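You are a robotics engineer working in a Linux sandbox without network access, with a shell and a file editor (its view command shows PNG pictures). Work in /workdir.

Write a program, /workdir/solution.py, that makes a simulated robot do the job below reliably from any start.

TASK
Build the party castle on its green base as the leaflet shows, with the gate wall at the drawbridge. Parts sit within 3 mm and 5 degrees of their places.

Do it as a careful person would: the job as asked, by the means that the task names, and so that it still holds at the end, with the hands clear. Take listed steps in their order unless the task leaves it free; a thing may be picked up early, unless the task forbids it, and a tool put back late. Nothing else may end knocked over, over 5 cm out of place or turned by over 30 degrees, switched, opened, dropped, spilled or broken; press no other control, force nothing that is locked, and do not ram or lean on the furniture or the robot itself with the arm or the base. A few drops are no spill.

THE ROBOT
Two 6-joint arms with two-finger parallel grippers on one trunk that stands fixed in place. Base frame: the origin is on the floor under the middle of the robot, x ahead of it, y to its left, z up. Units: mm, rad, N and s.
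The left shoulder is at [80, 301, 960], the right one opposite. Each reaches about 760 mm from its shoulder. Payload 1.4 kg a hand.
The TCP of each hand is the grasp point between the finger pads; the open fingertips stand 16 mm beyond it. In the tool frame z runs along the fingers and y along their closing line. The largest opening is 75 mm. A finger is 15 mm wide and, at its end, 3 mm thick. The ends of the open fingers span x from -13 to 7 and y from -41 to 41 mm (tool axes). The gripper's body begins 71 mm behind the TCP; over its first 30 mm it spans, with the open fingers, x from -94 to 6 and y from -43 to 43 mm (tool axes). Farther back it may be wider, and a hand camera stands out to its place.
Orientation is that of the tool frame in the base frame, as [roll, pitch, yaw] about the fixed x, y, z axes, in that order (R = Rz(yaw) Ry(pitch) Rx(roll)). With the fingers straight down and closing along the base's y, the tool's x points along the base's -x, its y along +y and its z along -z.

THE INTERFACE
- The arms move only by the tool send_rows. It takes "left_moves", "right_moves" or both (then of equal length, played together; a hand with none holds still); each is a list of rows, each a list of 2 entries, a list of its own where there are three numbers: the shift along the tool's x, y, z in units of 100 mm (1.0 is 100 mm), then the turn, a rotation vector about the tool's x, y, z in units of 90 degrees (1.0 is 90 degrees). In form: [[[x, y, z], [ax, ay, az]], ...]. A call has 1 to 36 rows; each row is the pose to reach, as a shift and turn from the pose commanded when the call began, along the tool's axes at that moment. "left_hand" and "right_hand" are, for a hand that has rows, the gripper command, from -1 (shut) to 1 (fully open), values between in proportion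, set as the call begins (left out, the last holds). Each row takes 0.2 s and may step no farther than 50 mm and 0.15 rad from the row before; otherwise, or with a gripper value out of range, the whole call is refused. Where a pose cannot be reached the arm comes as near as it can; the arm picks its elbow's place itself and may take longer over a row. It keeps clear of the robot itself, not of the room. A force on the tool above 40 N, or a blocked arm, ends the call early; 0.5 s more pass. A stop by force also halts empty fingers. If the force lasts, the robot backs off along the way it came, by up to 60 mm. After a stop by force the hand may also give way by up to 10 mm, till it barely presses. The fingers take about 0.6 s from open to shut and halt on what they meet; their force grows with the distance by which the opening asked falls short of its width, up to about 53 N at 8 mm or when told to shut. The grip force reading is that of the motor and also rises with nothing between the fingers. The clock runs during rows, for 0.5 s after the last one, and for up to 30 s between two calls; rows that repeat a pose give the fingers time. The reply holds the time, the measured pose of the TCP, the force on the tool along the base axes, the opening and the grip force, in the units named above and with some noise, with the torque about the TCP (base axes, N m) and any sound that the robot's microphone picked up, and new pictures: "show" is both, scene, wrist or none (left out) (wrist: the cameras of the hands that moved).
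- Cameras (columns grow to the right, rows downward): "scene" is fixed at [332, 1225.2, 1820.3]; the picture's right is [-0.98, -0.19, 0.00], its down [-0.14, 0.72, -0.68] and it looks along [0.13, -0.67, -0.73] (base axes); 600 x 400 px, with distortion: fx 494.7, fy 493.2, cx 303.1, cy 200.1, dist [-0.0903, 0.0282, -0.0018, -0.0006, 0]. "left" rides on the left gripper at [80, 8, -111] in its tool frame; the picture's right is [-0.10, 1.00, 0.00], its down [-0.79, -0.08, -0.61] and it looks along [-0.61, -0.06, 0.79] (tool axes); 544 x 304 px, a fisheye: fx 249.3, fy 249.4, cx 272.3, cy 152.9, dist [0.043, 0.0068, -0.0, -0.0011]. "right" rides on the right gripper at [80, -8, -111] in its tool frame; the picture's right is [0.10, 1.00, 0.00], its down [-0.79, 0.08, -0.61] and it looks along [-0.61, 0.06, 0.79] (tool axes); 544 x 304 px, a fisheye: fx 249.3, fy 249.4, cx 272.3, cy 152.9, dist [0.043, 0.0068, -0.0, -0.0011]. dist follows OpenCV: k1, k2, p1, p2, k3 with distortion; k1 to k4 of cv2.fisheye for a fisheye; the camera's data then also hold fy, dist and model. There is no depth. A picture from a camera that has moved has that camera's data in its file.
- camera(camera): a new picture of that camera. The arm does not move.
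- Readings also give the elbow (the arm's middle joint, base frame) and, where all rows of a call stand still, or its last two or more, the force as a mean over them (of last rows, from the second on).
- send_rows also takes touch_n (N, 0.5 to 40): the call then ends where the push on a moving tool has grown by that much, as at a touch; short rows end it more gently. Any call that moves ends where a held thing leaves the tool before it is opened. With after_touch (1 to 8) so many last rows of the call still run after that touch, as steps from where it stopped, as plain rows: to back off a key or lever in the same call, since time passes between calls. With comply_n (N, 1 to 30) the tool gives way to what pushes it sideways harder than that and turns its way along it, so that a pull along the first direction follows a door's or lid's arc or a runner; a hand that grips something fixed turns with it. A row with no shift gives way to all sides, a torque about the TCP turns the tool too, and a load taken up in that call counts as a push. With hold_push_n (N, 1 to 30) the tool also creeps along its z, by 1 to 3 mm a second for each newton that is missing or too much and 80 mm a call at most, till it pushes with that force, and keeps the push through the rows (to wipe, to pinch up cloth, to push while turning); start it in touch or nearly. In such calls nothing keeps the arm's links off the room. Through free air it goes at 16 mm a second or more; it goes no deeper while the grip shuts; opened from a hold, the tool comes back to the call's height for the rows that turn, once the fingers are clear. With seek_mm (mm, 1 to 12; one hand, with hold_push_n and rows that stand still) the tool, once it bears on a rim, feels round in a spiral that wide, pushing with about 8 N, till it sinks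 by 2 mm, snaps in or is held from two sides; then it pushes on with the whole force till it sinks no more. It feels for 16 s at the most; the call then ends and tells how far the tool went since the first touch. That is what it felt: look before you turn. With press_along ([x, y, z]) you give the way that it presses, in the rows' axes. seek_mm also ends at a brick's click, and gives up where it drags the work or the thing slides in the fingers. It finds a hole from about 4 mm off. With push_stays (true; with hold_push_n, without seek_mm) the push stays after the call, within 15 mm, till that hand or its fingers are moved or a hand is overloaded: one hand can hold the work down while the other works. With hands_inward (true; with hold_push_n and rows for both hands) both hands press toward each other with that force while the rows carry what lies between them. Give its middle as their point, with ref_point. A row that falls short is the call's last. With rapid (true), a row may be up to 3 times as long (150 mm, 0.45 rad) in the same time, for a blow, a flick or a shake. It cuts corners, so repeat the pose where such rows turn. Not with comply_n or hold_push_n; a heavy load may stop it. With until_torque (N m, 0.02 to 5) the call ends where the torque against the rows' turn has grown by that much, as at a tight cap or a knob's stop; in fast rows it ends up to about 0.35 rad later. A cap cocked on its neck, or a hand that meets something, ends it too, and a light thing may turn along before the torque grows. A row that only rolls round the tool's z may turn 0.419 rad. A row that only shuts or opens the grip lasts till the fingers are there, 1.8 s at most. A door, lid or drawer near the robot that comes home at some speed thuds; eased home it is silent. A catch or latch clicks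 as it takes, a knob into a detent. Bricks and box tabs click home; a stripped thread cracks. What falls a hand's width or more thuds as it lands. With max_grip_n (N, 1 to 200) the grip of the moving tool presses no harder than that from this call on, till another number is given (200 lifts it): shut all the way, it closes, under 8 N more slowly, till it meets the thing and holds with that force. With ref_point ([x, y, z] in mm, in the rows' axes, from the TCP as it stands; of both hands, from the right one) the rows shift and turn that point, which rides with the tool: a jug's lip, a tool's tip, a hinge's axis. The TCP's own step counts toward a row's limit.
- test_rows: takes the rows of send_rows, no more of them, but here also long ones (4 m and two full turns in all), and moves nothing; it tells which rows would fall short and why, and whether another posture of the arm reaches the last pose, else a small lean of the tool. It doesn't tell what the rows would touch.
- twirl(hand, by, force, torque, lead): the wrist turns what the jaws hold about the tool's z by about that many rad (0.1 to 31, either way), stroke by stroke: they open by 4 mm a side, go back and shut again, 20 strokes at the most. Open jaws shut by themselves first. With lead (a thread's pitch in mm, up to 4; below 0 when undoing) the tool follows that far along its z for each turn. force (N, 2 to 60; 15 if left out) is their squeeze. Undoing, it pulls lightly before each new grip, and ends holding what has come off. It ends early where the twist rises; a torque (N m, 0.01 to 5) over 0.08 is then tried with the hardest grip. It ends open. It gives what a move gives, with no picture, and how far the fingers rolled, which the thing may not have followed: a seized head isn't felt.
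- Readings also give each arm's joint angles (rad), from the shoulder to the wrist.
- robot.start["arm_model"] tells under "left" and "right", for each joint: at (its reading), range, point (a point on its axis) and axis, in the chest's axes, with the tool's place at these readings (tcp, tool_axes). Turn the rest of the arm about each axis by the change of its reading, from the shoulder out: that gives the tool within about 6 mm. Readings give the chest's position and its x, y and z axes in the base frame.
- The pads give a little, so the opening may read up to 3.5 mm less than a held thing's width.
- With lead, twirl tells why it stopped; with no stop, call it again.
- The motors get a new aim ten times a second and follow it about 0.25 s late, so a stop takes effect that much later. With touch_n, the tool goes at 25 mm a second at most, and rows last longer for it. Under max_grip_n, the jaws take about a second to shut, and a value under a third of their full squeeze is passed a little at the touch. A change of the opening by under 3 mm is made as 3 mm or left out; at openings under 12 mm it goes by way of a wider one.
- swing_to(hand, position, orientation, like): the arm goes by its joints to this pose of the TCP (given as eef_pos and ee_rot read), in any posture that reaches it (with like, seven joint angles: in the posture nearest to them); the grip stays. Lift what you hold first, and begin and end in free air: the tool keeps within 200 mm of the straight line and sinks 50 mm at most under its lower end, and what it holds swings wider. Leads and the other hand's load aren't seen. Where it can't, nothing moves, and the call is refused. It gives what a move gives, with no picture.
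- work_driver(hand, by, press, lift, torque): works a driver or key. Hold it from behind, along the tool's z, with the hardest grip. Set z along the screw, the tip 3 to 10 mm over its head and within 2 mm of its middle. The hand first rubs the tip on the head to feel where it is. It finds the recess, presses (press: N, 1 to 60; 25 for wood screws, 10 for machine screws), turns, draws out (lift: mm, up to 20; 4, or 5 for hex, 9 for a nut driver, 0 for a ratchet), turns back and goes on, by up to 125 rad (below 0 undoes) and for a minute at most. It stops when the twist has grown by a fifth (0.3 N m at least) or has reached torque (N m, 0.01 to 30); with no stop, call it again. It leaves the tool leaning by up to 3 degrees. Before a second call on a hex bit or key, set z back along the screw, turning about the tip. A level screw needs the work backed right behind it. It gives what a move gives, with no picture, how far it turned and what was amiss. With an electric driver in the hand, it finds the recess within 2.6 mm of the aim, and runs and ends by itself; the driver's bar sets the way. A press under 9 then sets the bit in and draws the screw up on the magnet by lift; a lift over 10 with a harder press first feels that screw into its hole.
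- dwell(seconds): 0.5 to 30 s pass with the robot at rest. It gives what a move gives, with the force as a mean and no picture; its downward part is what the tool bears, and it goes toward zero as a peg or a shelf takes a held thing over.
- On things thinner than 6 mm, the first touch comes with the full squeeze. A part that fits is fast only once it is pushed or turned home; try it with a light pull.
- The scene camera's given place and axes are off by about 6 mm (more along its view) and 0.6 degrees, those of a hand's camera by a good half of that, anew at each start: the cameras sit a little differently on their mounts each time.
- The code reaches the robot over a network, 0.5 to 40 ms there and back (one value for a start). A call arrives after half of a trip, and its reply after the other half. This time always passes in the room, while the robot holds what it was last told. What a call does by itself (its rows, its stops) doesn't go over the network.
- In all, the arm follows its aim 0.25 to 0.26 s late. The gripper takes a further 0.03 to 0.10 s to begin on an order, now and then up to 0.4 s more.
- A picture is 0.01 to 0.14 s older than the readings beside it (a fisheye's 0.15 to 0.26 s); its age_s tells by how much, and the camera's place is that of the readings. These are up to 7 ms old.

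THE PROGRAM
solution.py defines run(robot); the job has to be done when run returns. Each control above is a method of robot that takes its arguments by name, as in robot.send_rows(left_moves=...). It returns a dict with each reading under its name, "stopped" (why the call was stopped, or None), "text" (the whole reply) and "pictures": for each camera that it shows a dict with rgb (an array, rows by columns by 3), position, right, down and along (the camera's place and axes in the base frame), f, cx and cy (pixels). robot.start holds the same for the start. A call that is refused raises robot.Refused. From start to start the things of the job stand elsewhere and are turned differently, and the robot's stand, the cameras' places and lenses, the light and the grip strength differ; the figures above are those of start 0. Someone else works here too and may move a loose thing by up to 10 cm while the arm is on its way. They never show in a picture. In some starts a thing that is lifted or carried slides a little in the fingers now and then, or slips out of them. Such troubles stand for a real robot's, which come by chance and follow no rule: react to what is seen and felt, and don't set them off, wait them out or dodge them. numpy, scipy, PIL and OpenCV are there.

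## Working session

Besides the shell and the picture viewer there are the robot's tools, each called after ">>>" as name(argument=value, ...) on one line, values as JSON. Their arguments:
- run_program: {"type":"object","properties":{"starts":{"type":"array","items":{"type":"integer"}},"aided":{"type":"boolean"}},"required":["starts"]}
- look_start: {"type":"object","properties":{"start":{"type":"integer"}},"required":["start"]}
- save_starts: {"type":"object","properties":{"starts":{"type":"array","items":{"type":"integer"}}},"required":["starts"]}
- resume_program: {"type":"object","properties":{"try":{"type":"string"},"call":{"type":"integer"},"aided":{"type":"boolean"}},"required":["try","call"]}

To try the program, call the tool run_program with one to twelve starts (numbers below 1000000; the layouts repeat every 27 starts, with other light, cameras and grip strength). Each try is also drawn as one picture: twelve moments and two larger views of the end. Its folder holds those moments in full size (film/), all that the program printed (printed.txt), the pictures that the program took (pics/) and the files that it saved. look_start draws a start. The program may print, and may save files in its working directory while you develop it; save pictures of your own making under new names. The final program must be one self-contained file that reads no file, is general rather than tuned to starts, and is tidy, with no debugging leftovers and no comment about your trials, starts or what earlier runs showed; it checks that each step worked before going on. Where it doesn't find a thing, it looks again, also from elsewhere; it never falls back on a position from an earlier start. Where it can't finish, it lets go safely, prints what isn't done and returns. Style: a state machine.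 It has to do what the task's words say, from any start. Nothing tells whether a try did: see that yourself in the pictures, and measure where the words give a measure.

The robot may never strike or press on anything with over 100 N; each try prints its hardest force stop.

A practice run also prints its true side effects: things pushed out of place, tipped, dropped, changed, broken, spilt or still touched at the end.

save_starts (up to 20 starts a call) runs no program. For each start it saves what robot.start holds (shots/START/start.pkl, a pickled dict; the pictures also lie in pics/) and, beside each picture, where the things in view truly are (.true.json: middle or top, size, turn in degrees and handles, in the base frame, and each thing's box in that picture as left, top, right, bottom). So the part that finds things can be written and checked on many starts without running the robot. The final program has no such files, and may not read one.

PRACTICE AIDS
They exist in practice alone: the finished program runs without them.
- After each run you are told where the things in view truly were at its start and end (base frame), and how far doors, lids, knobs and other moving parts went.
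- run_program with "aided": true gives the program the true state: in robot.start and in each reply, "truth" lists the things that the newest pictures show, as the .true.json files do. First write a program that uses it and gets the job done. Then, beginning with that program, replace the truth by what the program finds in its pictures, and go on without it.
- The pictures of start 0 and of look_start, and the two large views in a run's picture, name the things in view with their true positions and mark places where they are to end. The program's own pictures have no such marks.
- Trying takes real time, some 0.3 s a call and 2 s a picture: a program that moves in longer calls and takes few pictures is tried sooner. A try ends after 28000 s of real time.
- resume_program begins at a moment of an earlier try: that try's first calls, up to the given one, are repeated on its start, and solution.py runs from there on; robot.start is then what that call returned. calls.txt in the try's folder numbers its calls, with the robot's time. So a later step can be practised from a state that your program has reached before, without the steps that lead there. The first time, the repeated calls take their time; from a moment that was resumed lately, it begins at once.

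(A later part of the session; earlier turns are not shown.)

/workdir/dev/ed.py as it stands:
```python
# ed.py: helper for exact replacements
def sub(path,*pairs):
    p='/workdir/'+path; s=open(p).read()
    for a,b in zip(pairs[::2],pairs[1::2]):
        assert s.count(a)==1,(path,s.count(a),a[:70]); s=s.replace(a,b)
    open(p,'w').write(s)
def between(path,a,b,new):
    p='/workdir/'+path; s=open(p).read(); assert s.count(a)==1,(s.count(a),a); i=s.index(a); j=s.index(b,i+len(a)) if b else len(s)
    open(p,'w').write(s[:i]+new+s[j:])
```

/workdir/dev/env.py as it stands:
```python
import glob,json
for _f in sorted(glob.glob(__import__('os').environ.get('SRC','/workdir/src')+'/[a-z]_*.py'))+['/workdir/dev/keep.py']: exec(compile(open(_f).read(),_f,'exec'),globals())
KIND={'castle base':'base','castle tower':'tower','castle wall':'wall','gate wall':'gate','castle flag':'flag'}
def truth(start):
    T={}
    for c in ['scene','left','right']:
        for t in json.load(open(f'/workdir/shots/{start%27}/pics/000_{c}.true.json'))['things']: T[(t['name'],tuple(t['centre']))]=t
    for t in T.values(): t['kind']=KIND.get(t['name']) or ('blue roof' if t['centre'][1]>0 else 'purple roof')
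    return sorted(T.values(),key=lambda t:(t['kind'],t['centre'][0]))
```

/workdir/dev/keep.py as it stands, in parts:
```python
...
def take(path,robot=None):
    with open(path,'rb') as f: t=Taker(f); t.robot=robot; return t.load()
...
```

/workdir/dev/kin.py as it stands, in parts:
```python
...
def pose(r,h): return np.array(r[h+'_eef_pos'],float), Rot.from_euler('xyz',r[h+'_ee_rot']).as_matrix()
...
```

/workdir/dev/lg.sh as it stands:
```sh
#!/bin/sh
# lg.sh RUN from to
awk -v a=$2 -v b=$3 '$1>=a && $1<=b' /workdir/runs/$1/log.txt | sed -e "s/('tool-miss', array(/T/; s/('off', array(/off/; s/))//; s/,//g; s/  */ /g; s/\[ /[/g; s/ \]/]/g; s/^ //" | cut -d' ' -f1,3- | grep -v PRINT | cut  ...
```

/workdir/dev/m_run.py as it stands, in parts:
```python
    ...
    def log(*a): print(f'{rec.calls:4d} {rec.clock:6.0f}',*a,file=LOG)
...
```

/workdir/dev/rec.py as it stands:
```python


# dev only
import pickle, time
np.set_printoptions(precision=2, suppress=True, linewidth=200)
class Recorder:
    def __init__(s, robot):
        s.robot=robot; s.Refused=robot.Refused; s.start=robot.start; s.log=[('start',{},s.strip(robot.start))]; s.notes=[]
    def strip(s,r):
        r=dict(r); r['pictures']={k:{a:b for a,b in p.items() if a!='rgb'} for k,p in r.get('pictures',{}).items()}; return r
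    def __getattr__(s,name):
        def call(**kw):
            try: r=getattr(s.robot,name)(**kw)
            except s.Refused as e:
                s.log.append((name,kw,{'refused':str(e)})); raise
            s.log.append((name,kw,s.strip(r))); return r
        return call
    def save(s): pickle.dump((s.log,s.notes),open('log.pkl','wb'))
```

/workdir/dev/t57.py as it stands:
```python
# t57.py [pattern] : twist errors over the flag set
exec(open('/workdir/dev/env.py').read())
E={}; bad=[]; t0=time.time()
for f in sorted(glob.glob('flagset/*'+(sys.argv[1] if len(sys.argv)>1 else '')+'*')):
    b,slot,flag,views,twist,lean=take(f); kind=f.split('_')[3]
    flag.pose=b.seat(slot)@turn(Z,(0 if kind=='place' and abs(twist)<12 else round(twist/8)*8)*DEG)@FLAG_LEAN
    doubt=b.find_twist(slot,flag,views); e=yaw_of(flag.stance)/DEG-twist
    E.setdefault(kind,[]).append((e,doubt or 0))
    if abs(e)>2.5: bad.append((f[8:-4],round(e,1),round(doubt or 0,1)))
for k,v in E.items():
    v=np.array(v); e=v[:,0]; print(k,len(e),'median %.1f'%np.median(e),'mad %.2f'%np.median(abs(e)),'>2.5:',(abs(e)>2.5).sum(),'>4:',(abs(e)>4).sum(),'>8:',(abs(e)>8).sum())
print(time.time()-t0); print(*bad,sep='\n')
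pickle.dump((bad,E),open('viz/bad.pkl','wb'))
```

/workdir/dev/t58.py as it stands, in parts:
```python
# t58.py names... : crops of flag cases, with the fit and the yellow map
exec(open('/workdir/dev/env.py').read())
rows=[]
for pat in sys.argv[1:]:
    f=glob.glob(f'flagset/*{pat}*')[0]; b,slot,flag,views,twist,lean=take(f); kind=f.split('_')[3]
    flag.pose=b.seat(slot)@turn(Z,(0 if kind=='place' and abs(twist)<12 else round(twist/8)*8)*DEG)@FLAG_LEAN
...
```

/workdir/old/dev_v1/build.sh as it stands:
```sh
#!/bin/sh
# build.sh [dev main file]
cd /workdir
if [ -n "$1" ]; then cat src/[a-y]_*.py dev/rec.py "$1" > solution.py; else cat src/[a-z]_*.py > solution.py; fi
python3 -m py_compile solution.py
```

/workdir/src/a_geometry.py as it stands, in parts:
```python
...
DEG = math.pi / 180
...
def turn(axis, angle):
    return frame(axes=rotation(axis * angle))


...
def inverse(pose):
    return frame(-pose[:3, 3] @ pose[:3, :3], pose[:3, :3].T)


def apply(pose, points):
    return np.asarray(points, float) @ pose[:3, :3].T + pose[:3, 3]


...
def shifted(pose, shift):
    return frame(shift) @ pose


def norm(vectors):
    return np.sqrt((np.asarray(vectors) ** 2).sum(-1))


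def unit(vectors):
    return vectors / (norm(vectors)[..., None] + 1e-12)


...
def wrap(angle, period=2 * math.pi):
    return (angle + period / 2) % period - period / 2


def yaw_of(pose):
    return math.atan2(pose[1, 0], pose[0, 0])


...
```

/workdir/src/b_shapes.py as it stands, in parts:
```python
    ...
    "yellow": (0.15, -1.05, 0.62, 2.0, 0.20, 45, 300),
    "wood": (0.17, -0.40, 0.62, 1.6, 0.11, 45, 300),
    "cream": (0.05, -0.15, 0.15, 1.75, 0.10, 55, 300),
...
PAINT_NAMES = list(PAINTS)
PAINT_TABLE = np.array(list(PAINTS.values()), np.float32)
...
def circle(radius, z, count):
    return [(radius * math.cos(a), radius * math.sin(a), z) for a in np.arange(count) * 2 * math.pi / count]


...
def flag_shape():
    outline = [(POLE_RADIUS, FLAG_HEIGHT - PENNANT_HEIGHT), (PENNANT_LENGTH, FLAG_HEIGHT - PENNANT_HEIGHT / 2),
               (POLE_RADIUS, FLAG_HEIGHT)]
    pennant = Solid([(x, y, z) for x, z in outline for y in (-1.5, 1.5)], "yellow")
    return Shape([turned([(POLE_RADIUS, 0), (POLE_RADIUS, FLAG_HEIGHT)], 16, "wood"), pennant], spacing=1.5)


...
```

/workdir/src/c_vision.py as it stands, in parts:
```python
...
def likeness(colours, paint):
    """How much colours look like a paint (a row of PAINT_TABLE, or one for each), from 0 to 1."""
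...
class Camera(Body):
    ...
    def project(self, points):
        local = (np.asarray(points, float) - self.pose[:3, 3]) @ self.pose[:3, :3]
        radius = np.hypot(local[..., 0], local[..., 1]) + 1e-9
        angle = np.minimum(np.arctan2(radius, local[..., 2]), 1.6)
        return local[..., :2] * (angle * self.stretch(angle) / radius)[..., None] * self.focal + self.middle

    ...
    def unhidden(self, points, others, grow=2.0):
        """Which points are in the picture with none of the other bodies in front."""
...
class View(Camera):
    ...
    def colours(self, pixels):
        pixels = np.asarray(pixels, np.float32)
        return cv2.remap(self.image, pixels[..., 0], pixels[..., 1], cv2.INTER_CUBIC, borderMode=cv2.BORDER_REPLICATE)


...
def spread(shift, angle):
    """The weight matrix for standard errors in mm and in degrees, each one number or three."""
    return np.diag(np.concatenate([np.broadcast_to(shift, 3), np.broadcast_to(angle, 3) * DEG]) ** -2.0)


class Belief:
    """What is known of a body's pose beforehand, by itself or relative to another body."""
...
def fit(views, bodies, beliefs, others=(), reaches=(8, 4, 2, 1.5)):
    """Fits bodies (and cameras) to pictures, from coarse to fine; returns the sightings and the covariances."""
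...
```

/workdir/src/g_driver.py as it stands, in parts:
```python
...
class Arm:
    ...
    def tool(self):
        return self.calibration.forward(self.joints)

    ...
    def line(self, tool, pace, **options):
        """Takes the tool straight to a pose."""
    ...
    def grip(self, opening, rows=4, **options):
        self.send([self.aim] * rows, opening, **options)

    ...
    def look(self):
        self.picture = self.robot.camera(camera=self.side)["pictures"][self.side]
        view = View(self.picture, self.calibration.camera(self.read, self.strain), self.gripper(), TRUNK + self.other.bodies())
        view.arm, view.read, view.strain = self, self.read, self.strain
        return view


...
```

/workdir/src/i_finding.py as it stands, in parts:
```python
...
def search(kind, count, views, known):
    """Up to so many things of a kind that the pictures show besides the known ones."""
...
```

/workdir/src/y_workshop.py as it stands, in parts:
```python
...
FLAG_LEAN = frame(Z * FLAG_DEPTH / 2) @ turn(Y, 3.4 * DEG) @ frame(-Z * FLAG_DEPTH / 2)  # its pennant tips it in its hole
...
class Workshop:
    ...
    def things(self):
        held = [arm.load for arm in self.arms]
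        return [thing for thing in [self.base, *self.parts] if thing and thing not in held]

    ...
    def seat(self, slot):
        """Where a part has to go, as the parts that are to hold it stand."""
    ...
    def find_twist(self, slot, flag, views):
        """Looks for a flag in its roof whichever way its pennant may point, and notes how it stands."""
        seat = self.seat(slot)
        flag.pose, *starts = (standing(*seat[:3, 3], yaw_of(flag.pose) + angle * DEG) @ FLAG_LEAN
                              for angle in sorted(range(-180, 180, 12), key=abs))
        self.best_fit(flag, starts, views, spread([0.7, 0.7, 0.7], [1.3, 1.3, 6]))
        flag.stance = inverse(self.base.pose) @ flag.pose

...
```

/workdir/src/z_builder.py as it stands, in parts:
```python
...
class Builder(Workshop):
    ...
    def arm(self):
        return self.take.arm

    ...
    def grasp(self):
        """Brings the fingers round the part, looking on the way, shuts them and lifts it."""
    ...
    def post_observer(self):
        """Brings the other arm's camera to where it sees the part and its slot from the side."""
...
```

View /workdir/viz/a.png

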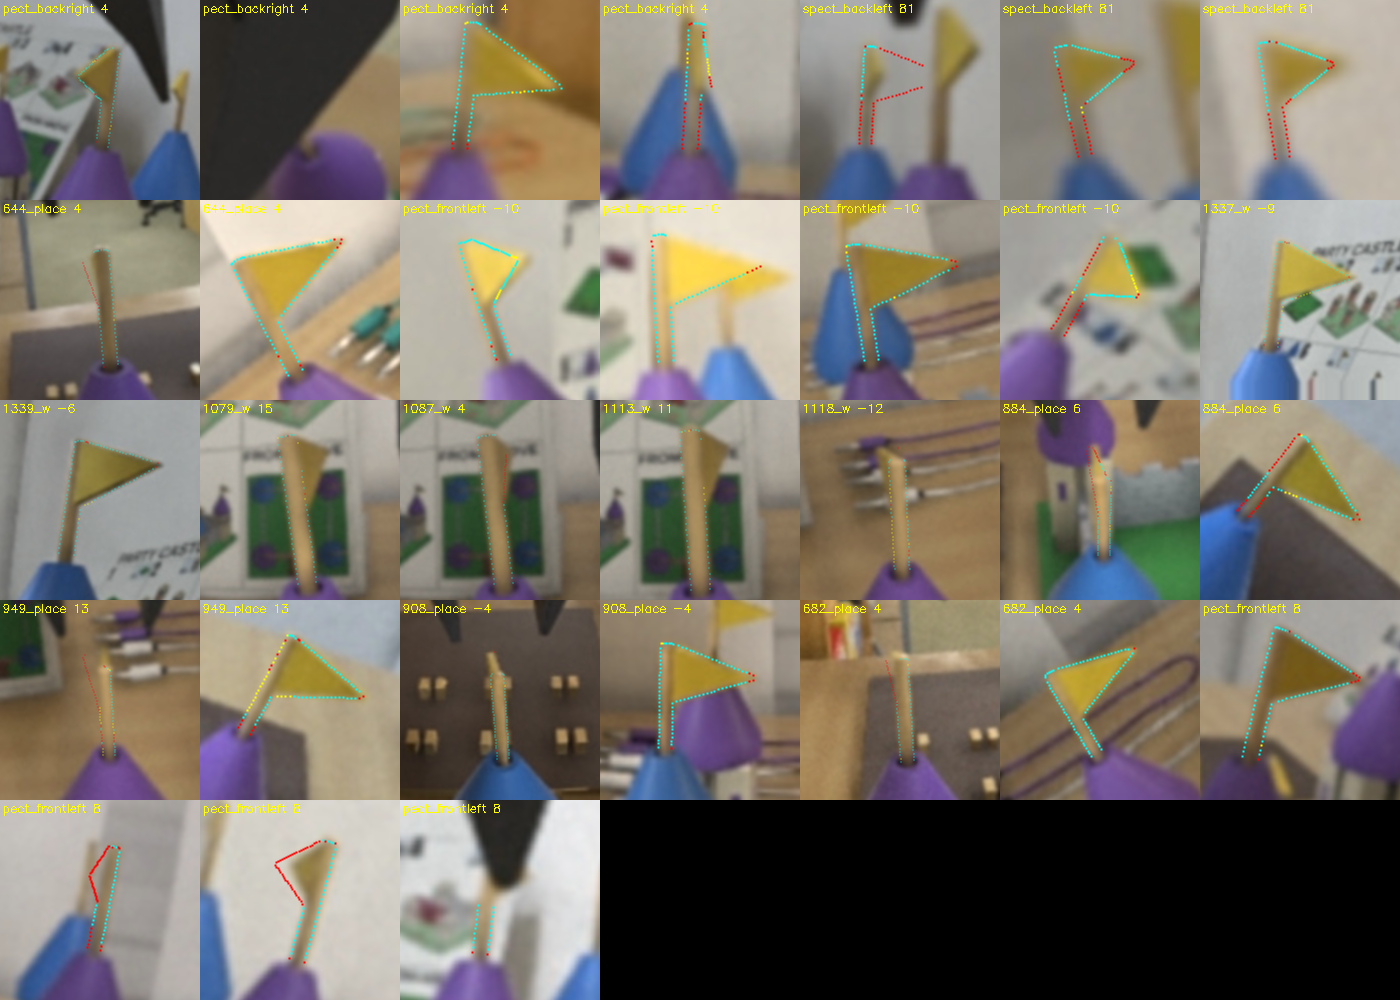

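```bash
cd /workdir && python3 - <<'E'
import re,glob
for f in sorted(glob.glob('/workdir/runs/03[14]*/log.txt')):
    L=open(f).read().splitlines(); name=None
    for i,l in enumerate(L):
        m=re.search(r'-> (\w+ \w+ flag).*(left|right) pinch.*tilt (\d+) in part (\d+) skew (\d+)',l)
        if m: name=m.groups(); i0=i
        if l.endswith('PUSH_HOME') and name:
            seg=L[i0:i]; g=[re.search(r'-> (\S+)',x).group(1) for x in seg if ' grip 0' in x]
            h=[x for x in seg if 'hold [' in x][-1]; y=[x for x in seg if 'castle base' in x][-1]
            print(f.split('/')[-2][4:],L[i0].split()[0],name[1][0],'inpart',name[3],'skew',name[4],g,re.sub(' +',' ',h.split('hold')[1]),y.split(']')[-1])
E
```

```text
start81 743 l inpart 23 skew 0 ['4.0', '4.0']  [-0.9 0.1 -0.5 1.7 2.3 5.4]  L2 Y2
start81 788 l inpart 23 skew 0 ['4.0', '4.0']  [-1.6 0.1 -1.8 0.7 2. 4.1]  L2 Y3
start81 830 r inpart 68 skew 16 ['4.0', '4.0']  [-1.5 0.2 -2.1 -2. -2.4 -0.8]  L1 Y1
start81 896 l inpart 45 skew 16 ['4.0', '4.0']  [-2.3 0.2 -7.9 3.6 0.9 4.3]  L4 Y2
start89 750 l inpart 38 skew 0 ['4.0', '4.0']  [-0.6 -0.6 1.1 3.4 3.8 2.7]  L4 Y-12
start89 844 l inpart 23 skew 0 ['4.0', '4.0']  [-2.4 0.2 -0.1 2.5 1.5 7.4]  L2 Y3
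start89 881 l inpart 23 skew 0 ['3.8', '3.8']  [-0.7 -0. -0.9 0.4 4.4 2.6]  L1 Y-0
start89 942 l inpart 23 skew 0 ['3.8', '3.8']  [ 2.3 -0.1 -4.8 3.1 4.5 7.2]  L2 Y5
start141 695 r inpart 38 skew 32 ['3.8', '3.8']  [ 0.6 0.3 -1.5 -1.9 -5.4 -1.9]  L1 Y2
start141 762 r inpart 52 skew 48 ['4.2', '3.8']  [-7.3 0.1 -1.7 -2.4 -2.3 -1.9]  L1 Y-0
start141 817 l inpart 30 skew 40 ['3.8', '3.8']  [-3.1 0. -4.7 -3.6 -5.8 -6. ]  L4 Y3
start141 860 l inpart 38 skew 40 ['3.8', '3.8']  [ 1.6 0.3 -2.2 -2.3 0.7 -2.3]  L2 Y1
start149 694 r inpart 52 skew 16 ['2.4', '2.4']  [-22.8 0.1 10.6 0.3 -8.3 -0.7]  L1 Y-0
start149 755 l inpart 30 skew 16 ['4.0', '4.0']  [-1.9 -1.2 -2.2 -1.7 2.8 0.2] 27:35/40:71 4.0 true [ 1 -1 2] L1 Y-1  L1 Y-1
start149 803 l inpart 8 skew 16 ['4.0', '4.0']  [-4.3 0.6 -4.4 0.8 -0.6 -3.4]  L4 Y-3
start149 868 r inpart 60 skew 24 ['4.0', '4.0']  [-1.4 0.1 0.1 -2.5 -1.1 -1.6]  L1 Y0
start150 596 l inpart 45 skew 0 ['4.0', '4.0']  [ 0.5 -0.2 -9.1 -3.2 3.9 -3. ]  L1 Y-4
start150 644 l inpart 23 skew 0 ['4.0', '4.0']  [-1.9 -0.4 1.3 1.6 4.4 2.3]  L1 Y3
start150 702 l inpart 23 skew 0 ['4.0', '4.0']  [-6.8 0.1 3.8 -3.1 -0.5 -3.1]  L3 Y-2
start150 765 l inpart 38 skew 0 ['4.0', '4.0']  [-0.5 -0.2 -1.1 0.8 4.1 1.1]  L1 Y5
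start152 1106 l inpart 52 skew 16 ['3.8', '3.8']  [-2.8 -0.1 0.1 0.5 -1. 0.4]  L5 Y-1
start152 1155 l inpart 15 skew 0 ['4.1', '4.1']  [-5.3 0.2 5.5 -0.9 0.2 2.3]  L1 Y0
start152 1194 l inpart 30 skew 32 ['3.8', '3.8']  [-1.4 -0.1 -4.4 3. -0.7 4.9]  L4 Y0
start152 1267 l inpart 45 skew 16 ['4.1', '4.1']  [-1.5 -0.1 1.3 7.6 2.4 7.3]  L0 Y5
start153 710 l inpart 38 skew 24 ['3.8', '3.8']  [ 6.1 -0.1 2.5 -1.4 4.8 -1.4]  L5 Y-87
start153 756 l inpart 23 skew 0 ['3.8', '3.8']  [-3.5 -0.2 0.7 -0.2 1.3 -1.5]  L1 Y-1
start153 832 l inpart 15 skew 0 ['3.8', '3.8']  [ 4.6 0.5 -2.8 2. 6.3 11.7]  L2 Y-3
start153 908 l inpart 30 skew 8 ['3.8', '3.8']  [-4. 1. 6.1 -2.9 -0.3 2.4]  L2 Y-3
start153 975 l inpart 45 skew 0 ['2.1', '2.1']  [12.7 -0.1 1.2 2.3 -3.8 2.6]  L2 Y3
start155 653 l inpart 23 skew 0 ['3.9', '3.9']  [-2.3 -0.1 -0.7 2.7 1.9 8.3]  L2 Y9
start155 701 l inpart 23 skew 0 ['3.9', '3.9']  [ 4.9 0. -3. -0.2 11.4 0.8]  L4 Y0
start155 747 r inpart 38 skew 8 ['4.0', '4.0']  [-2. -0. -0.4 -1.5 -3.3 -2.2]  L2 Y0
start155 793 l inpart 38 skew 0 ['3.9', '3.9']  [-0.7 -0.2 -0.2 0.5 1.3 0.2]  L1 Y2
start156 807 l inpart 45 skew 8 ['4.2', '4.2']  [-5.3 0.2 -0.7 5.7 1.9 6.2]  L4 Y0
start156 869 l inpart 23 skew 0 ['3.9', '3.9']  [-3.3 -0.1 3.3 2.5 2.8 6.7]  L1 Y9
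start156 929 l inpart 15 skew 0 ['3.9', '3.9']  [-3. 0.3 1.1 -0.3 -1. 3. ]  L1 Y2
start156 964 l inpart 30 skew 0 ['3.9', '3.9']  [ 3.4 -0. -0.8 3.7 7.8 5.9]  L5 Y2
start161 624 l inpart 38 skew 8 ['3.8', '3.8']  [ 1.7 -0. -4.3 3.7 4.1 5. ]  L1 Y8
start161 699 l inpart 23 skew 0 ['3.8', '3.8']  [ 0.1 -0.2 -1.5 1.2 2. 3.2]  L2 Y3
start161 747 l inpart 15 skew 0 ['3.8', '3.8']  [ 1.4 -0. 0. -0.5 3.4 1.6]  L2 Y1
start161 789 l inpart 30 skew 0 ['3.8', '3.8']  [-2.6 0. -1.9 1. 3.6 2.2]  L1 Y4
```

```bash
cd /workdir && sed -n 75,128p src/d_arm.py; cat src/f_space.py
```

```text
    highest = HIGHEST - [0, 0, 0, 0, 0.2, 0]
    return np.nan_to_num(np.minimum(joints - lowest, highest - joints).min(-1), nan=-1.0)


def weight_torques(sign, joints):
    """Roughly the torque that the arm's own weight puts on each joint, in N m."""
    tool, places = links(sign, joints)
    shoulder, elbow, pitch, roll, _ = np.moveaxis(places, -2, 0)
    fingers, level = tool[..., :3, 2], turns(2, -sign * np.asarray(joints)[..., 0])[..., 1]
    masses = [(1.2, (shoulder + elbow) / 2), (0.8, (elbow + pitch) / 2), (0.45, (pitch + roll) / 2),
              (1.1, roll + 58 * fingers)]
    hinges = [(shoulder, level), (elbow, level), (pitch, level), (roll, sign * cross(level, unit(pitch - roll)))]
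    torques = [sum(-9.81e-3 * mass * cross(axis, middle - place)[..., 2] for mass, middle in masses[i:])
               for i, (place, axis) in enumerate(hinges)]
    return np.stack([0 * torques[0], *torques, 0 * torques[0]], -1)


def finger_solids(sign, opening):
    """One finger, from sections at its depths: (z, far edge's x, pad's recess, thickness)."""
    sections = [(16, -5.8, -0.2, 2.75), (-11.2, -29.7, 0.93, 7.5), (-30, -46.3, 1.7, 15.25), (-51, -65, 2.5, 23.9),
                (-72, -94, 2.5, 24.5)]
    rings = [[(x, sign * (opening / 2 + y), z) for x, y in ((6.15, recess), (6.15, thick), (far, recess), (far, recess + 1))]
             for z, far, recess, thick in sections]
    heel = [(x, sign * (opening / 2 + y), z) for x in (6.15, -48) for y in (2.5, 24) for z in (-54, -72)]
    return [Solid(rings[0] + rings[1], "black"), Solid(rings[1] + rings[2], "black"),
            Solid(rings[2] + rings[3]), Solid(rings[3] + rings[4] + heel)]


@functools.lru_cache(maxsize=None)
def hand_shape(opening):
    """The gripper in its tool frame, open by so many (whole) mm."""
    rails = box((-94, 6), (-43, 43), (-101, -73))
    rack = box((-10, 6), (-41, 41), (-76, -62))
    return Shape([*finger_solids(1, opening), *finger_solids(-1, opening), rails, rack], spacing=2.0)


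@functools.lru_cache(maxsize=None)
def wrist_shape(sign):
    """What lies behind the gripper, in its tool frame: the motor housing, and the camera on its stick."""
    housing = Solid(np.add(circle(32, -101, 8) + circle(32, -196, 8), (-44, 0, 0)))
    camera = box((67, 93), (8 * sign - 13, 8 * sign + 13), (-128, -100))
    return Shape([housing, camera, box((-10, 70), (8 * sign - 7, 8 * sign + 7), (-130, -103))])


@functools.lru_cache(maxsize=None)
def limb_shape(length, radius):
    return Shape([turned([(radius / 2, -radius), (radius, -radius / 3), (radius, length + radius / 3),
                          (radius / 2, length + radius)], 8)])


def limb(start, end, radius):
    """A body round the line between two joints."""
    way = unit(end - start)
    return Body(frame(start, rotation(unit(cross(Z, way) + 1e-9 * X) * math.acos(way[2]))), limb_shape(round(norm(end - start)), radius))


# ---------------------------------------------------------------- free space

ROOMY = 22.0  # the clearance that free moves keep, in mm
CRUISE = 865.0  # long moves stay above this height if they can, clear of things that have been moved unseen
LIMB_RADII = (40, 46, 42, 42)
TOUCH = 3.0  # fingertips may come so much nearer to the table and the boards than to other things
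TABLE_TOP = Body(frame((0, 0, TABLE - TOUCH)), Shape([box((-500, 1500), (-1500, 1500), (-100, 0))]))
TRUNK = [Body(np.eye(4), Shape([box((-200, 172), (-436, 436), (700, 864)), box((-200, 40), (-170, 170), (700, 1250))]))] + [
    Body(frame(hub(sign)), Shape([turned([(52, -120), (52, 45)], 12)])) for sign in SIDES.values()]


def clustered(balls, size=32):
    """Splits balls (x, y, z, radius) into equally long groups of near neighbours."""
    if len(balls) <= size:
        return [balls[np.arange(size) % len(balls)]]
    order = np.argsort(balls[:, np.ptp(balls[:, :3], axis=0).argmax()], kind="stable")
    half = size * math.ceil(len(balls) / size / 2)
    return clustered(balls[order[:half]], size) + clustered(balls[order[half:]], size)


def skin_balls(solids, spacing, radius):
    points = np.vstack([solid.skin(spacing)[0] for solid in solids])
    return np.column_stack([points, np.full(len(points), radius)])


@functools.lru_cache(maxsize=None)
def hand_balls(sign, opening):
    """The hand as groups of balls: fine at the fingertips, coarser and with more to spare farther back."""
    solids = hand_shape(opening).solids
    pieces = [(solids[i:i + 1], spacing, radius) for finger in (0, 4)
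              for i, spacing, radius in ((finger, 4.5, 0), (finger + 1, 7, 2), (finger + 2, 11, 4), (finger + 3, 13, 5))]
    pieces += [(solids[8:], 15, 6), (wrist_shape(sign).solids[:1], 24, 9), (wrist_shape(sign).solids[1:], 14, 5)]
    return np.array([group for piece in pieces for group in clustered(skin_balls(*piece))])


@functools.lru_cache(maxsize=None)
def part_balls(shape):
    return np.array(clustered(skin_balls([Solid(shape.corners)], 9, 0)))


class Space:
    """Tells how far a hand, what it holds and its arm are from a set of bodies."""

    def __init__(self, arm, bodies, opening, load=None):
        """`load` is the held part as a body in the tool frame."""
        self.arm, self.bodies = arm, bodies
        self.balls = hand_balls(arm.sign, 3 * math.ceil(min(opening, FULL_OPENING) / 3))
        if load:
            held = part_balls(load.shape).copy()
            held[..., :3] = apply(load.pose, held[..., :3])
            self.balls = np.vstack([self.balls, held])
        self.centres = (self.balls[..., :3].min(1) + self.balls[..., :3].max(1)) / 2
        self.radii = (norm(self.balls[..., :3] - self.centres[:, None]) + self.balls[..., 3]).max(1)

    def hand_clearance(self, tools, bodies, most):
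        """The least distance of the hand from some bodies for each of some tool poses, up to `most`."""
        least = np.full(len(tools), most, float)
        centres = self.centres @ tools[:, :3, :3].transpose(0, 2, 1) + tools[:, None, :3, 3]
        low, high = centres.min(1) - self.radii.max() - most, centres.max(1) + self.radii.max() + most
        for body in bodies:
            corners = body.corners
            near = np.flatnonzero((low < corners.max(0)).all(1) & (high > corners.min(0)).all(1) & (least > -10))
            if not len(near):
                continue
            rough = body.distance(centres[near].reshape(-1, 3)).reshape(len(near), -1) - self.radii
            poses, groups = np.nonzero(rough < least[near, None])
            if len(poses):
                poses, balls = near[poses], self.balls[groups]
                points = balls[..., :3] @ tools[poses, :3, :3].transpose(0, 2, 1) + tools[poses, None, :3, 3]
                np.minimum.at(least, poses, (body.distance(points.reshape(-1, 3)).reshape(len(poses), -1) - balls[..., 3]).min(1))
        return least

    def clearance(self, postures, most=ROOMY):
        """The same for postures, with the forearm too; the hand keeps off the robot's own body as the readings have it."""
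        postures = np.asarray(postures)
        calibration = self.arm.calibration
        tools, places = links(self.arm.sign, postures - calibration.offsets)
        least = np.minimum(self.hand_clearance(calibration.forward(postures), self.bodies, most), self.hand_clearance(tools, TRUNK, most))
        shoulder, elbow, pitch, roll, motor = np.moveaxis(places, 1, 0)
        beads = np.stack([elbow + (pitch - elbow) * share for share in np.linspace(0, 1, 8)] + [(pitch + roll) / 2, motor], 1)
        low, high = beads.min((0, 1)) - LIMB_RADII[1] - most, beads.max((0, 1)) + LIMB_RADII[1] + most
        for body in self.bodies:
            corners = body.corners
            if (low < corners.max(0)).all() and (high > corners.min(0)).all():
                distances = body.distance(beads.reshape(-1, 3)).reshape(len(beads), -1)
                least = np.minimum(least, distances.min(1) - LIMB_RADII[1])
        centres = self.centres @ tools[:, :3, :3].transpose(0, 2, 1) + (tools[:, :3, 3] - shoulder)[:, None]
        upper = (elbow - shoulder)[:, None]
        shares = np.clip((centres * upper).sum(2) / UPPER_ARM ** 2, 0, 1)
        return np.minimum(least, (norm(centres - shares[..., None] * upper) - self.radii).min(1) - LIMB_RADII[0] - 5)


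def travel(sign, postures):
    """How far the hand has gone at each posture of a path, in mm, with turns counted by the hand's far end."""
    tools = forward(sign, postures)
    cosines = ((tools[1:, :3, :3] * tools[:-1, :3, :3]).sum((1, 2)) - 1) / 2
    steps = np.maximum(norm(np.diff(tools[:, :3, 3], axis=0)), 330 * np.arccos(np.clip(cosines, -1, 1)))
    return np.concatenate([[0], np.cumsum(steps + 1e-9)])


def filled(sign, postures, spacing):
    """A path through the postures in even steps of the joints."""
    path = [postures[0]]
    for start, end in itertools.pairwise(postures):
        count = math.ceil(travel(sign, np.linspace(start, end, 5))[-1] / spacing)
        path += list(np.linspace(start, end, count + 1)[1:])


def stride(postures, start):
    """A rough measure of the way from `start` to each posture, in mm."""
    return norm((postures - start) * [450, 450, 350, 280, 250, 250])


def route(space, start, goal, chance):
    """A path between two postures and its clearances, or None; it may begin and end close to things."""
    sign, calibration = space.arm.sign, space.arm.calibration
    first, last = space.clearance([start, goal])

    def raised(posture, height):
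        return np.maximum(posture - np.array([0, 1.0, 0.25, -0.6, 0, 0]) * height / 450, LOWEST + 0.02)

    def drawn_in(posture):
        return np.concatenate([posture[:1], space.arm.parked[1:4], posture[4:]])

    ends = calibration.forward(np.array([start, goal]))
    lowest = (space.centres @ ends[:, 2, :3].T + ends[:, 2, 3] - space.radii[:, None]).min(0)
    wanted = np.maximum(CRUISE - lowest, 0) * (norm(ends[0, :2, 3] - ends[1, :2, 3]) > 120)
    heights = sorted(itertools.product((0, 45, 100, 170), repeat=2), key=lambda pair: abs(pair - 1.15 * wanted).sum())
    detours = [[raised(start, up), raised(goal, down)] for up, down in heights]
    detours += [[raised(start, up), drawn_in(start), drawn_in(goal), raised(goal, up)] for up in (60, 150)]
    detours += [[via + chance.normal(0, 0.05 + k / 600, 6) for via in detours[chance.integers(1, len(detours))]]
                for k in range(250)]
    for vias in detours:
        if calibration.leeway(np.array(vias)).min() < min(0, *calibration.leeway(np.array([start, goal]))):
            continue
        path = filled(sign, [start, *vias, goal], 14)
        gone = travel(sign, path)
        needed = np.minimum(ROOMY, np.minimum(first + 0.12 * gone, last + 0.12 * (gone[-1] - gone))) - 1.5
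        if (space.clearance(path[2::5]) >= needed[2::5]).all() if len(path) > 2 else True:
            clearances = space.clearance(path, 2 * ROOMY)
            if (clearances >= needed).all():
                return path, clearances
    return None


def lookouts(arm, target, nearest, farthest, chance, count=4000):
    """Random postures that have a point in clear view above the fingers, and the camera's place in each."""
    mount = arm.calibration.mount
    bearing = math.atan2(*(target - hub(arm.sign))[1::-1])
    axes = tool_axes(bearing + chance.uniform(-2, 2, count), chance.uniform(-45, 65, count) * DEG)
    axes = axes @ turns(0, chance.uniform(-0.5, 0.5, count))
    spots = unit(np.column_stack([chance.uniform(-0.55, 0.55, count), chance.uniform(-0.45, -0.1, count), np.ones(count)]))
    eyes = target - (axes @ mount[:3, :3] @ spots[..., None])[..., 0] * chance.uniform(nearest, farthest, (count, 1))
    tools = np.tile(np.eye(4), (count, 1, 1))
    tools[:, :3, :3], tools[:, :3, 3] = axes, eyes - axes @ mount[:3, 3]
    postures = arm.calibration.backward(tools)
    kept = (arm.calibration.leeway(postures) > 0.08) & (eyes[:, 2] > target[2])
    return postures[kept], eyes[kept]
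```

```bash
cd /workdir && cat dev/build.sh; ls dev | tr '\n' ' '; dev/lg.sh 034_start156 869 906 180 | grep -v "shake"
```

```text
#!/bin/sh
# build.sh [dev main file]
cd /workdir
if [ -n "$1" ]; then cat src/[a-z]_*.py dev/keep.py "$@" > solution.py; else cat src/[a-z]_*.py > solution.py; fi
python3 -m py_compile solution.py
base_lib.py build.sh c1.py cal.pkl crop.py ed.py env.py f1.py f2.py f3.py f4.py fake.py flagset.py g1.py k1.py k2.py keep.py kin.py l1.py l2.py lab.py lb.sh lg.sh lib.py m.py m_cal.py m_probe.py m_run.py m_survey.py options.txt ov.py p1.py p2.py p3.py p4.py p5.py p6.py p7.py plot.py rec.py replay.py res.pkl show.py sim.py sm.sh t1.py t2.py t20.py t21.py t22.py t23.py t24.py t25.py t26.py t27.py t28.py t29.py t3.py t30.py t31.py t32.py t33.py t34.py t35.py t36.py t37.py t38.py t39.py t4.py t40.py t41.py t42.py t43.py t44.py t45.py t46.py t47.py t48.py t49.py t5.py t50.py t51.py t52.py t53.py t54.py t55.py t56.py t57.py t58.py t6.py t7.py t8.py t9.py tile.py txt.py v1.py v2.py v3.py v4.py x1.py x_keep.py z1.py 869 CHOOSE
869 -> front right flag [405 313 770] left pinch [2. 0. 50.] tilt 22 in part 23 skew 0 open 29.0 rest None cpu 1
869 APPROACH
874 GRASP
874 confirm flag True [0.5 2.1 4.3 -0.5 1.9 -2.1] 77:98 T[39.4 26.1 135.4 6.5 -11.9 -5.6] true [-7 -2 -5] L4 Y2
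876 confirm flag True [-1.8 0.5 -2.9 0. -0.4 1.2] 76:97/61:84 T[2.9 12.6 55.6 0.2 0.5 -1.] true [-6 -3 -3] L4 Y1
878 confirm flag True [1.1 0.4 0.3 1.5 -0.4 -0.5] 76:98/59:84/53:62 T[-0.6 4.9 19.6 -1.2 0.4 0.4] true [-7 -2 -2] L4 Y2
880 confirm flag True [-0.4 -1.1 -1.1 -0.3 -0.3 0.1] 77:98/53:80/54:60/45:57 T[-0.5 -0.4 0.3 0.2 0.5 -0.1] true [-6 -2 -1] L4 Y2
881 grip 0 -> 3.9 F [-2. 0.5 -0.5]
883 grip 0 -> 3.9 F [0.3 -0.5 -2.7]
883 CHOOSE
883 CARRY
884 POST_OBSERVER
887 LINE_UP
889 hold [-0.2 -4.5 -1.4 3.5 -0.6 -0.4] 44:47/85:95 3.9 true [-4 3 -1] L3 Y2
889 castle base 3:3/4:6 [1. -1.3 -0.1] part 42:45/85:95 cam 3.9 2.0 true [-4 3 -1] L3 Y3
892 castle base 3:4/3:6 [0.7 -0.6 0.] part 46:48/82:95 cam 2.5 1.7 true [-4 3 -1] L1 Y4
892 miss [-0.83 0.44 -0.87 -0.08 -2.27] h 11.6 hold [-3.6 -0.2 3.1 0.9 2.4 3.5]
895 castle base 4:4/3:6 [0.1 -0.2 -0.1] part 45:47/84:96 cam 2.1 1.9 true [-4 3 -1] L1 Y6
895 miss [-0.07 -0.01 0.03 -0.19 -4.69] h 11.9 hold [-3.5 -0.2 2.9 1.6 3.4 4.8]
898 castle base 5:5/4:6 [-0. -0.2 -0.] part 46:48/80:96 cam 1.6 1.5 true [-4 3 0] L1 Y8
898 miss [-0. -0.36 -0.46 0.01 -2.15] h 9.7 hold [-3.3 -0.1 3.3 2.5 2.8 6.7]
899 dip F [-2.6 1.4 1.1]
901 castle base 8:8/4:5 [0. 0.1 -0.1] part 33:36/70:83 cam 1.3 1.8 off [-0.4 -0. 16.7 -0.3 1. -2.5] true [-3 4 -1] L1 Y9
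901 PUSH_HOME
904 castle base 11:11/5:5 [0.1 0.1 0.] part 16:16/52:62 cam 0.5 1.4 off [0.3 -0.8 0.7 -2.2 -1. 0.8] true [-4 2 0] L0 Y8
905 grip 23.0 -> 22.9 F [0.3 0.9 -0.1]
906 CHECK_PLACE
```

```bash
cd /workdir && cat > dev/x2.py <<'E'


def experiment(b):
    rec=b.arms[0].robot
    def tell(tag):
        a=b.arm; a.look(); a.other.look(); T=[t for t in (rec.truth['things'] if isinstance(rec.truth,dict) and 'things' in rec.truth else rec.truth) if t['name']=='castle flag']
        p=a.tool@inverse(b.take.grasp.tool); c=apply(p,b.part.shape.centre); t=min(T,key=lambda t:norm(t['centre']-c))
        log(tag,'open',a.opening,'twist %.1f'%wrap(t['yaw']-yaw_of(p)/DEG,360),'tilt',t['tilt'],np.round(t['centre']-c))
    s=b.choose
    while s!=b.post_observer: s=s()
    b.post_observer(); tell('20')
    for f in (30,40,200,20):
        b.arm.grip(0,6,max_grip_n=f); tell(str(f))
    b.arm.line(shifted(b.arm.tool,Z*20),20); tell('moved')
E
grep -n "def wrap" src/* dev/keep.py; echo "parts=99 troubles=8 views=1 resume=/workdir/runs/034_start141/ck_817.pkl" > dev/options.txt; dev/build.sh dev/m_run.py dev/x2.py; ls runs/034_start141/ck_81*  runs/034_start156/ck_80*
```

```text
src/a_geometry.py:85:def wrap(angle, period=2 * math.pi):
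runs/034_start141/ck_817.pkl
runs/034_start156/ck_807.pkl
```

>>> resume_program(try="034_start141", call=817, aided=true)

```text
start 141: the program ran to its end; ended at 1331 s after 41 calls; force stops 0; side effects: castle flag3 is still touched; picture: runs/035_start141/film.png
truly, at the start (base frame, mm): castle base middle [475.0, 27.0, 739.0], turned -166.0 degrees; castle tower middle [383.0, 535.0, 752.0], turned 32.0 degrees; castle wall middle [517.0, -204.0, 770.0], turned -90.0 degrees; tower roof middle [572.0, 582.0, 757.0], turned -58.0 degrees; castle flag middle [397.0, 233.0, 769.0], turned -85.0 degrees; castle tower middle [461.0, 315.0, 794.0], turned 139.0 degrees; castle wall middle [393.0, -205.0, 770.0], turned -90.0 degrees; tower roof middle [528.0, -342.0, 766.0], turned -129.0 degrees; castle flag middle [459.0, 239.0, 769.0], turned -85.0 degrees; castle tower middle [320.0, 586.0, 785.0], turned 143.0 degrees; castle wall middle [579.0, -204.0, 770.0], turned -90.0 degrees; tower roof middle [701.0, -340.0, 757.0], turned 7.0 degrees; castle flag middle [520.0, 245.0, 769.0], turned -85.0 degrees; castle tower middle [680.0, 438.0, 752.0], turned -52.0 degrees; gate wall middle [455.0, -205.0, 778.0], turned -90.0 degrees; tower roof middle [326.0, 326.0, 763.0], turned 30.0 degrees
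truly, at the end (base frame, mm): castle base middle [475.0, 27.0, 739.0], turned -166.0 degrees; castle tower middle [391.0, 73.0, 795.0], turned -77.0 degrees; castle wall middle [408.0, 5.0, 779.0], turned -75.0 degrees; tower roof middle [561.0, -28.0, 867.0], turned -101.0 degrees; castle flag middle [375.0, 69.0, 904.0], turned -165.0 degrees; castle tower middle [561.0, -28.0, 795.0], turned 14.0 degrees; castle wall middle [544.0, 39.0, 779.0], turned -76.0 degrees; tower roof middle [424.0, -63.0, 867.0], turned -127.0 degrees; castle flag middle [544.0, -33.0, 904.0], turned -164.0 degrees; castle tower middle [527.0, 107.0, 795.0], turned 14.0 degrees; castle wall middle [493.0, -45.0, 779.0], turned -166.0 degrees; tower roof middle [527.0, 107.0, 867.0], turned 66.0 degrees; castle flag middle [520.0, 243.0, 769.0], turned -84.0 degrees; castle tower middle [425.0, -63.0, 795.0], turned -76.0 degrees; gate wall middle [459.0, 90.0, 787.0], turned -166.0 degrees; tower roof middle [391.0, 73.0, 867.0], turned -77.0 degrees
14 placed
```

```bash
cd /workdir && grep -E "twist|grip|->" runs/035_start141/log.txt | cut -c1-150; sed -i 's/ck_817/ck_807/; s/start141/start156/' dev/options.txt
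```

```text
 817      0   -> front left flag [588 256 771] left pinch [ 2.  0. 50.] tilt 30 in part 30 skew 40 open 65.0 rest None cpu 1
 835   1308    grip 0 -> 3.8 F [ 8.9 -2.1  0.1]
 837   1311    grip 0 -> 3.8 F [ 2.5  0.3 -1.8]
 843   1322 20 open 3.8 twist 1.9 tilt 4 [  25. -137.  -52.]
 846   1324 30 open 3.8 twist 1.7 tilt 4 [  25. -138.  -53.]
 849   1326 40 open 3.8 twist 1.8 tilt 4 [  25. -138.  -53.]
 852   1328 200 open 3.5 twist 2.0 tilt 4 [  26. -137.  -53.]
 855   1329 20 open 3.8 twist 2.0 tilt 4 [  26. -137.  -53.]
 858   1331 moved open 3.8 twist 1.9 tilt 4 [  25. -137.  -80.]
```

>>> resume_program(try="034_start156", call=807, aided=true)

```text
start 156: the program ran to its end; ended at 1252 s after 38 calls; force stops 0; side effects: castle flag3 is still touched; picture: runs/036_start156/film.png
truly, at the start (base frame, mm): castle base middle [450.0, 100.0, 739.0], turned -90.0 degrees; castle tower middle [404.0, 633.0, 752.0], turned 0.0 degrees; castle wall middle [461.0, -155.0, 770.0], turned -90.0 degrees; tower roof middle [297.0, 604.0, 757.0], turned -94.0 degrees; castle flag middle [337.0, 313.0, 769.0], turned -90.0 degrees; castle tower middle [353.0, 443.0, 794.0], turned 10.0 degrees; castle wall middle [337.0, -155.0, 770.0], turned -90.0 degrees; tower roof middle [342.0, -266.0, 766.0], turned 118.0 degrees; castle flag middle [399.0, 313.0, 769.0], turned -90.0 degrees; castle tower middle [565.0, 451.0, 794.0], turned 64.0 degrees; castle wall middle [523.0, -155.0, 770.0], turned -90.0 degrees; tower roof middle [595.0, -356.0, 761.0], turned 0.0 degrees; castle flag middle [461.0, 313.0, 769.0], turned -90.0 degrees; castle tower middle [592.0, 609.0, 785.0], turned -57.0 degrees; gate wall middle [399.0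, -155.0, 778.0], turned -90.0 degrees; tower roof middle [289.0, 218.0, 757.0], turned 106.0 degrees
truly, at the end (base frame, mm): castle base middle [450.0, 100.0, 739.0], turned -90.0 degrees; castle tower middle [386.0, 30.0, 795.0], turned -90.0 degrees; castle wall middle [525.0, 100.0, 779.0], turned -90.0 degrees; tower roof middle [524.0, 170.0, 867.0], turned -139.0 degrees; castle flag middle [337.0, 313.0, 769.0], turned -90.0 degrees; castle tower middle [525.0, 30.0, 795.0], turned 0.0 degrees; castle wall middle [455.0, 170.0, 779.0], turned 0.0 degrees; tower roof middle [385.0, 169.0, 867.0], turned 100.0 degrees; castle flag middle [399.0, 313.0, 769.0], turned -90.0 degrees; castle tower middle [385.0, 170.0, 795.0], turned 0.0 degrees; castle wall middle [455.0, 30.0, 779.0], turned -180.0 degrees; tower roof middle [525.0, 30.0, 867.0], turned 86.0 degrees; castle flag middle [461.0, 313.0, 769.0], turned -90.0 degrees; castle tower middle [525.0, 170.0, 795.0], turned 180.0 degrees; gate wall middle [386.0, 100.0, 787.0], turned -90.0 degrees; tower roof middle [385.0, 30.0, 867.0], turned -48.0 degrees
12 placed
```

```bash
cd /workdir && echo "parts=99 troubles=8 views=1" > dev/options.txt; cat > dev/t59.py <<'E'
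exec(open('/workdir/dev/env.py').read())
rows=[]
for f in sorted(glob.glob('flagset/*')):
    b,slot,flag,views,twist,lean=take(f)
    flag.pose=b.seat(slot)@turn(Z,twist*DEG)@FLAG_LEAN
    fit(views,[flag],[Belief(flag,spread(.7,[2,2,.3]))],b.things(),(6,3,1.5))
    for v in views:
        eye=apply(inverse(flag.pose),v.pose[:3,3]); s=np.sign(eye[1]); graze=abs(unit(eye-[14,0,51])[1])
        P=apply(flag.pose,[[x,1.5*s,51] for x in(12,15,18,21)]); Q=apply(flag.pose,[[0,0,z]+2.5*unit(eye*[1,1,0]) for z in (28,32,36)])
        wide=graze*32*250/norm(eye)
        if wide<7 or not v.unhidden(P,b.things()+[flag],.5).all(): continue
        c=np.median(v.colours(v.project(P)[None])[0],0); q=np.median(v.colours(v.project(Q)[None])[0],0); l=np.log(c+4); m=np.log(q+4)
        rows.append((graze,l[0]-l[1],l[2]-l[1],c.mean(),m[0]-m[1],m[2]-m[1],float(likeness(c,PAINT_TABLE[PAINT_NAMES.index('yellow')]))))
R=np.array(rows); print(len(R),(R[:,-1]<.5).sum()); print(R[R[:,-1]<.5])
im=np.full((700,500,3),255,np.uint8)
for r in R:
    for (a,bb),c in(((r[1],r[2]),(0,160,200) if r[0]>.35 else (0,0,255)),((r[4],r[5]),(120,60,0))): cv2.circle(im,(int(100+a*500),int(-bb*400)),2,c,-1)
for k in range(0,17,2): cv2.putText(im,f'{-k/10}',(2,k*40+4),0,.4,(0,0,0))
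for k in range(0,8,1): cv2.putText(im,f'{k/10}',(90+k*50,690),0,.4,(0,0,0))
cv2.imwrite('viz/a.png',im)
E
python3 dev/t59.py
```

```text
108 1
[[  0.62   0.07  -0.36 127.89   0.16  -0.31   0.  ]]
```

View /workdir/viz/a.png

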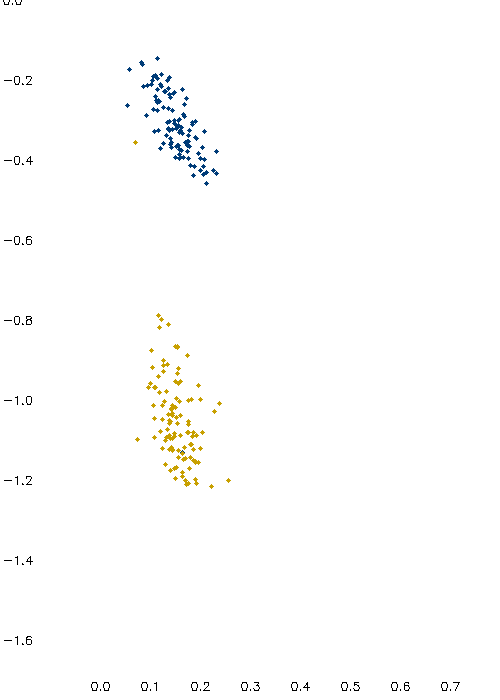

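```bash
cd /workdir && cp -r src old/src_035 && python3 - <<'E'
exec(open('dev/ed.py').read())
sub('src/b_shapes.py','''    "wood": (0.17''','''    "gold": (0.15, -1.05, 0.33, 2.0, 0.24, 40, 300),  # yellow as it may look at a glancing angle
    "wood": (0.17''','''for y in (-1.5, 1.5)], "yellow")''','''for y in (-1.5, 1.5)], "gold")''')
E
python3 dev/t57.py | cut -c1-80 | head -40
sed -i 's/spread(\[0.7, 0.7, 0.7\], \[1.3, 1.3, 6\])/spread([1.0, 1.0, 0.7], [3, 3, 8])/' src/y_workshop.py; python3 dev/t57.py | cut -c1-80 | head -40
```

```text
place 32 median 0.1 mad 0.86 >2.5: 3 >4: 1 >8: 1
watch 80 median -0.2 mad 0.83 >2.5: 5 >4: 4 >8: 2
inspect 33 median 0.1 mad 0.72 >2.5: 2 >4: 1 >8: 0
17.70519471168518
('031_start89_1005_inspect_backleft', -5.2, 0)
('034_start152_1332_inspect_backleft', 2.8, 0)
('034_start152_1337_watch_backleft', -3.7, 0)
('034_start152_1339_watch_backleft', -6.0, 0)
('034_start152_1343_watch_backleft', -4.3, 0)
('034_start153_949_place_backright', 14.4, 0)
('034_start156_908_place_frontright', -3.8, 0)
('034_start161_682_place_backright', 3.5, 0)
('034_start161_878_watch_backleft', 24.0, 0)
('034_start161_892_watch_backleft', 22.3, 0)
place 32 median 0.1 mad 1.06 >2.5: 5 >4: 2 >8: 1
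watch 80 median -0.2 mad 0.86 >2.5: 5 >4: 4 >8: 2
inspect 33 median 0.0 mad 0.94 >2.5: 4 >4: 2 >8: 2
17.714901447296143
('031_start81_887_place_backright', 3.9, 0)
('031_start89_1005_inspect_backleft', -8.3, 0)
('034_start149_946_inspect_backleft', -10.1, 0)
('034_start152_1332_inspect_backleft', 3.3, 0)
('034_start152_1332_inspect_backright', 2.6, 0)
('034_start152_1337_watch_backleft', -3.4, 0)
('034_start152_1339_watch_backleft', -6.1, 0)
('034_start152_1343_watch_backleft', -4.3, 0)
('034_start153_884_place_backleft', 5.4, 0)
('034_start153_949_place_backright', 19.0, 0)
('034_start156_908_place_frontright', -3.1, 0)
('034_start161_682_place_backright', 2.6, 0)
('034_start161_878_watch_backleft', 24.4, 0)
('034_start161_892_watch_backleft', 22.1, 0)
```

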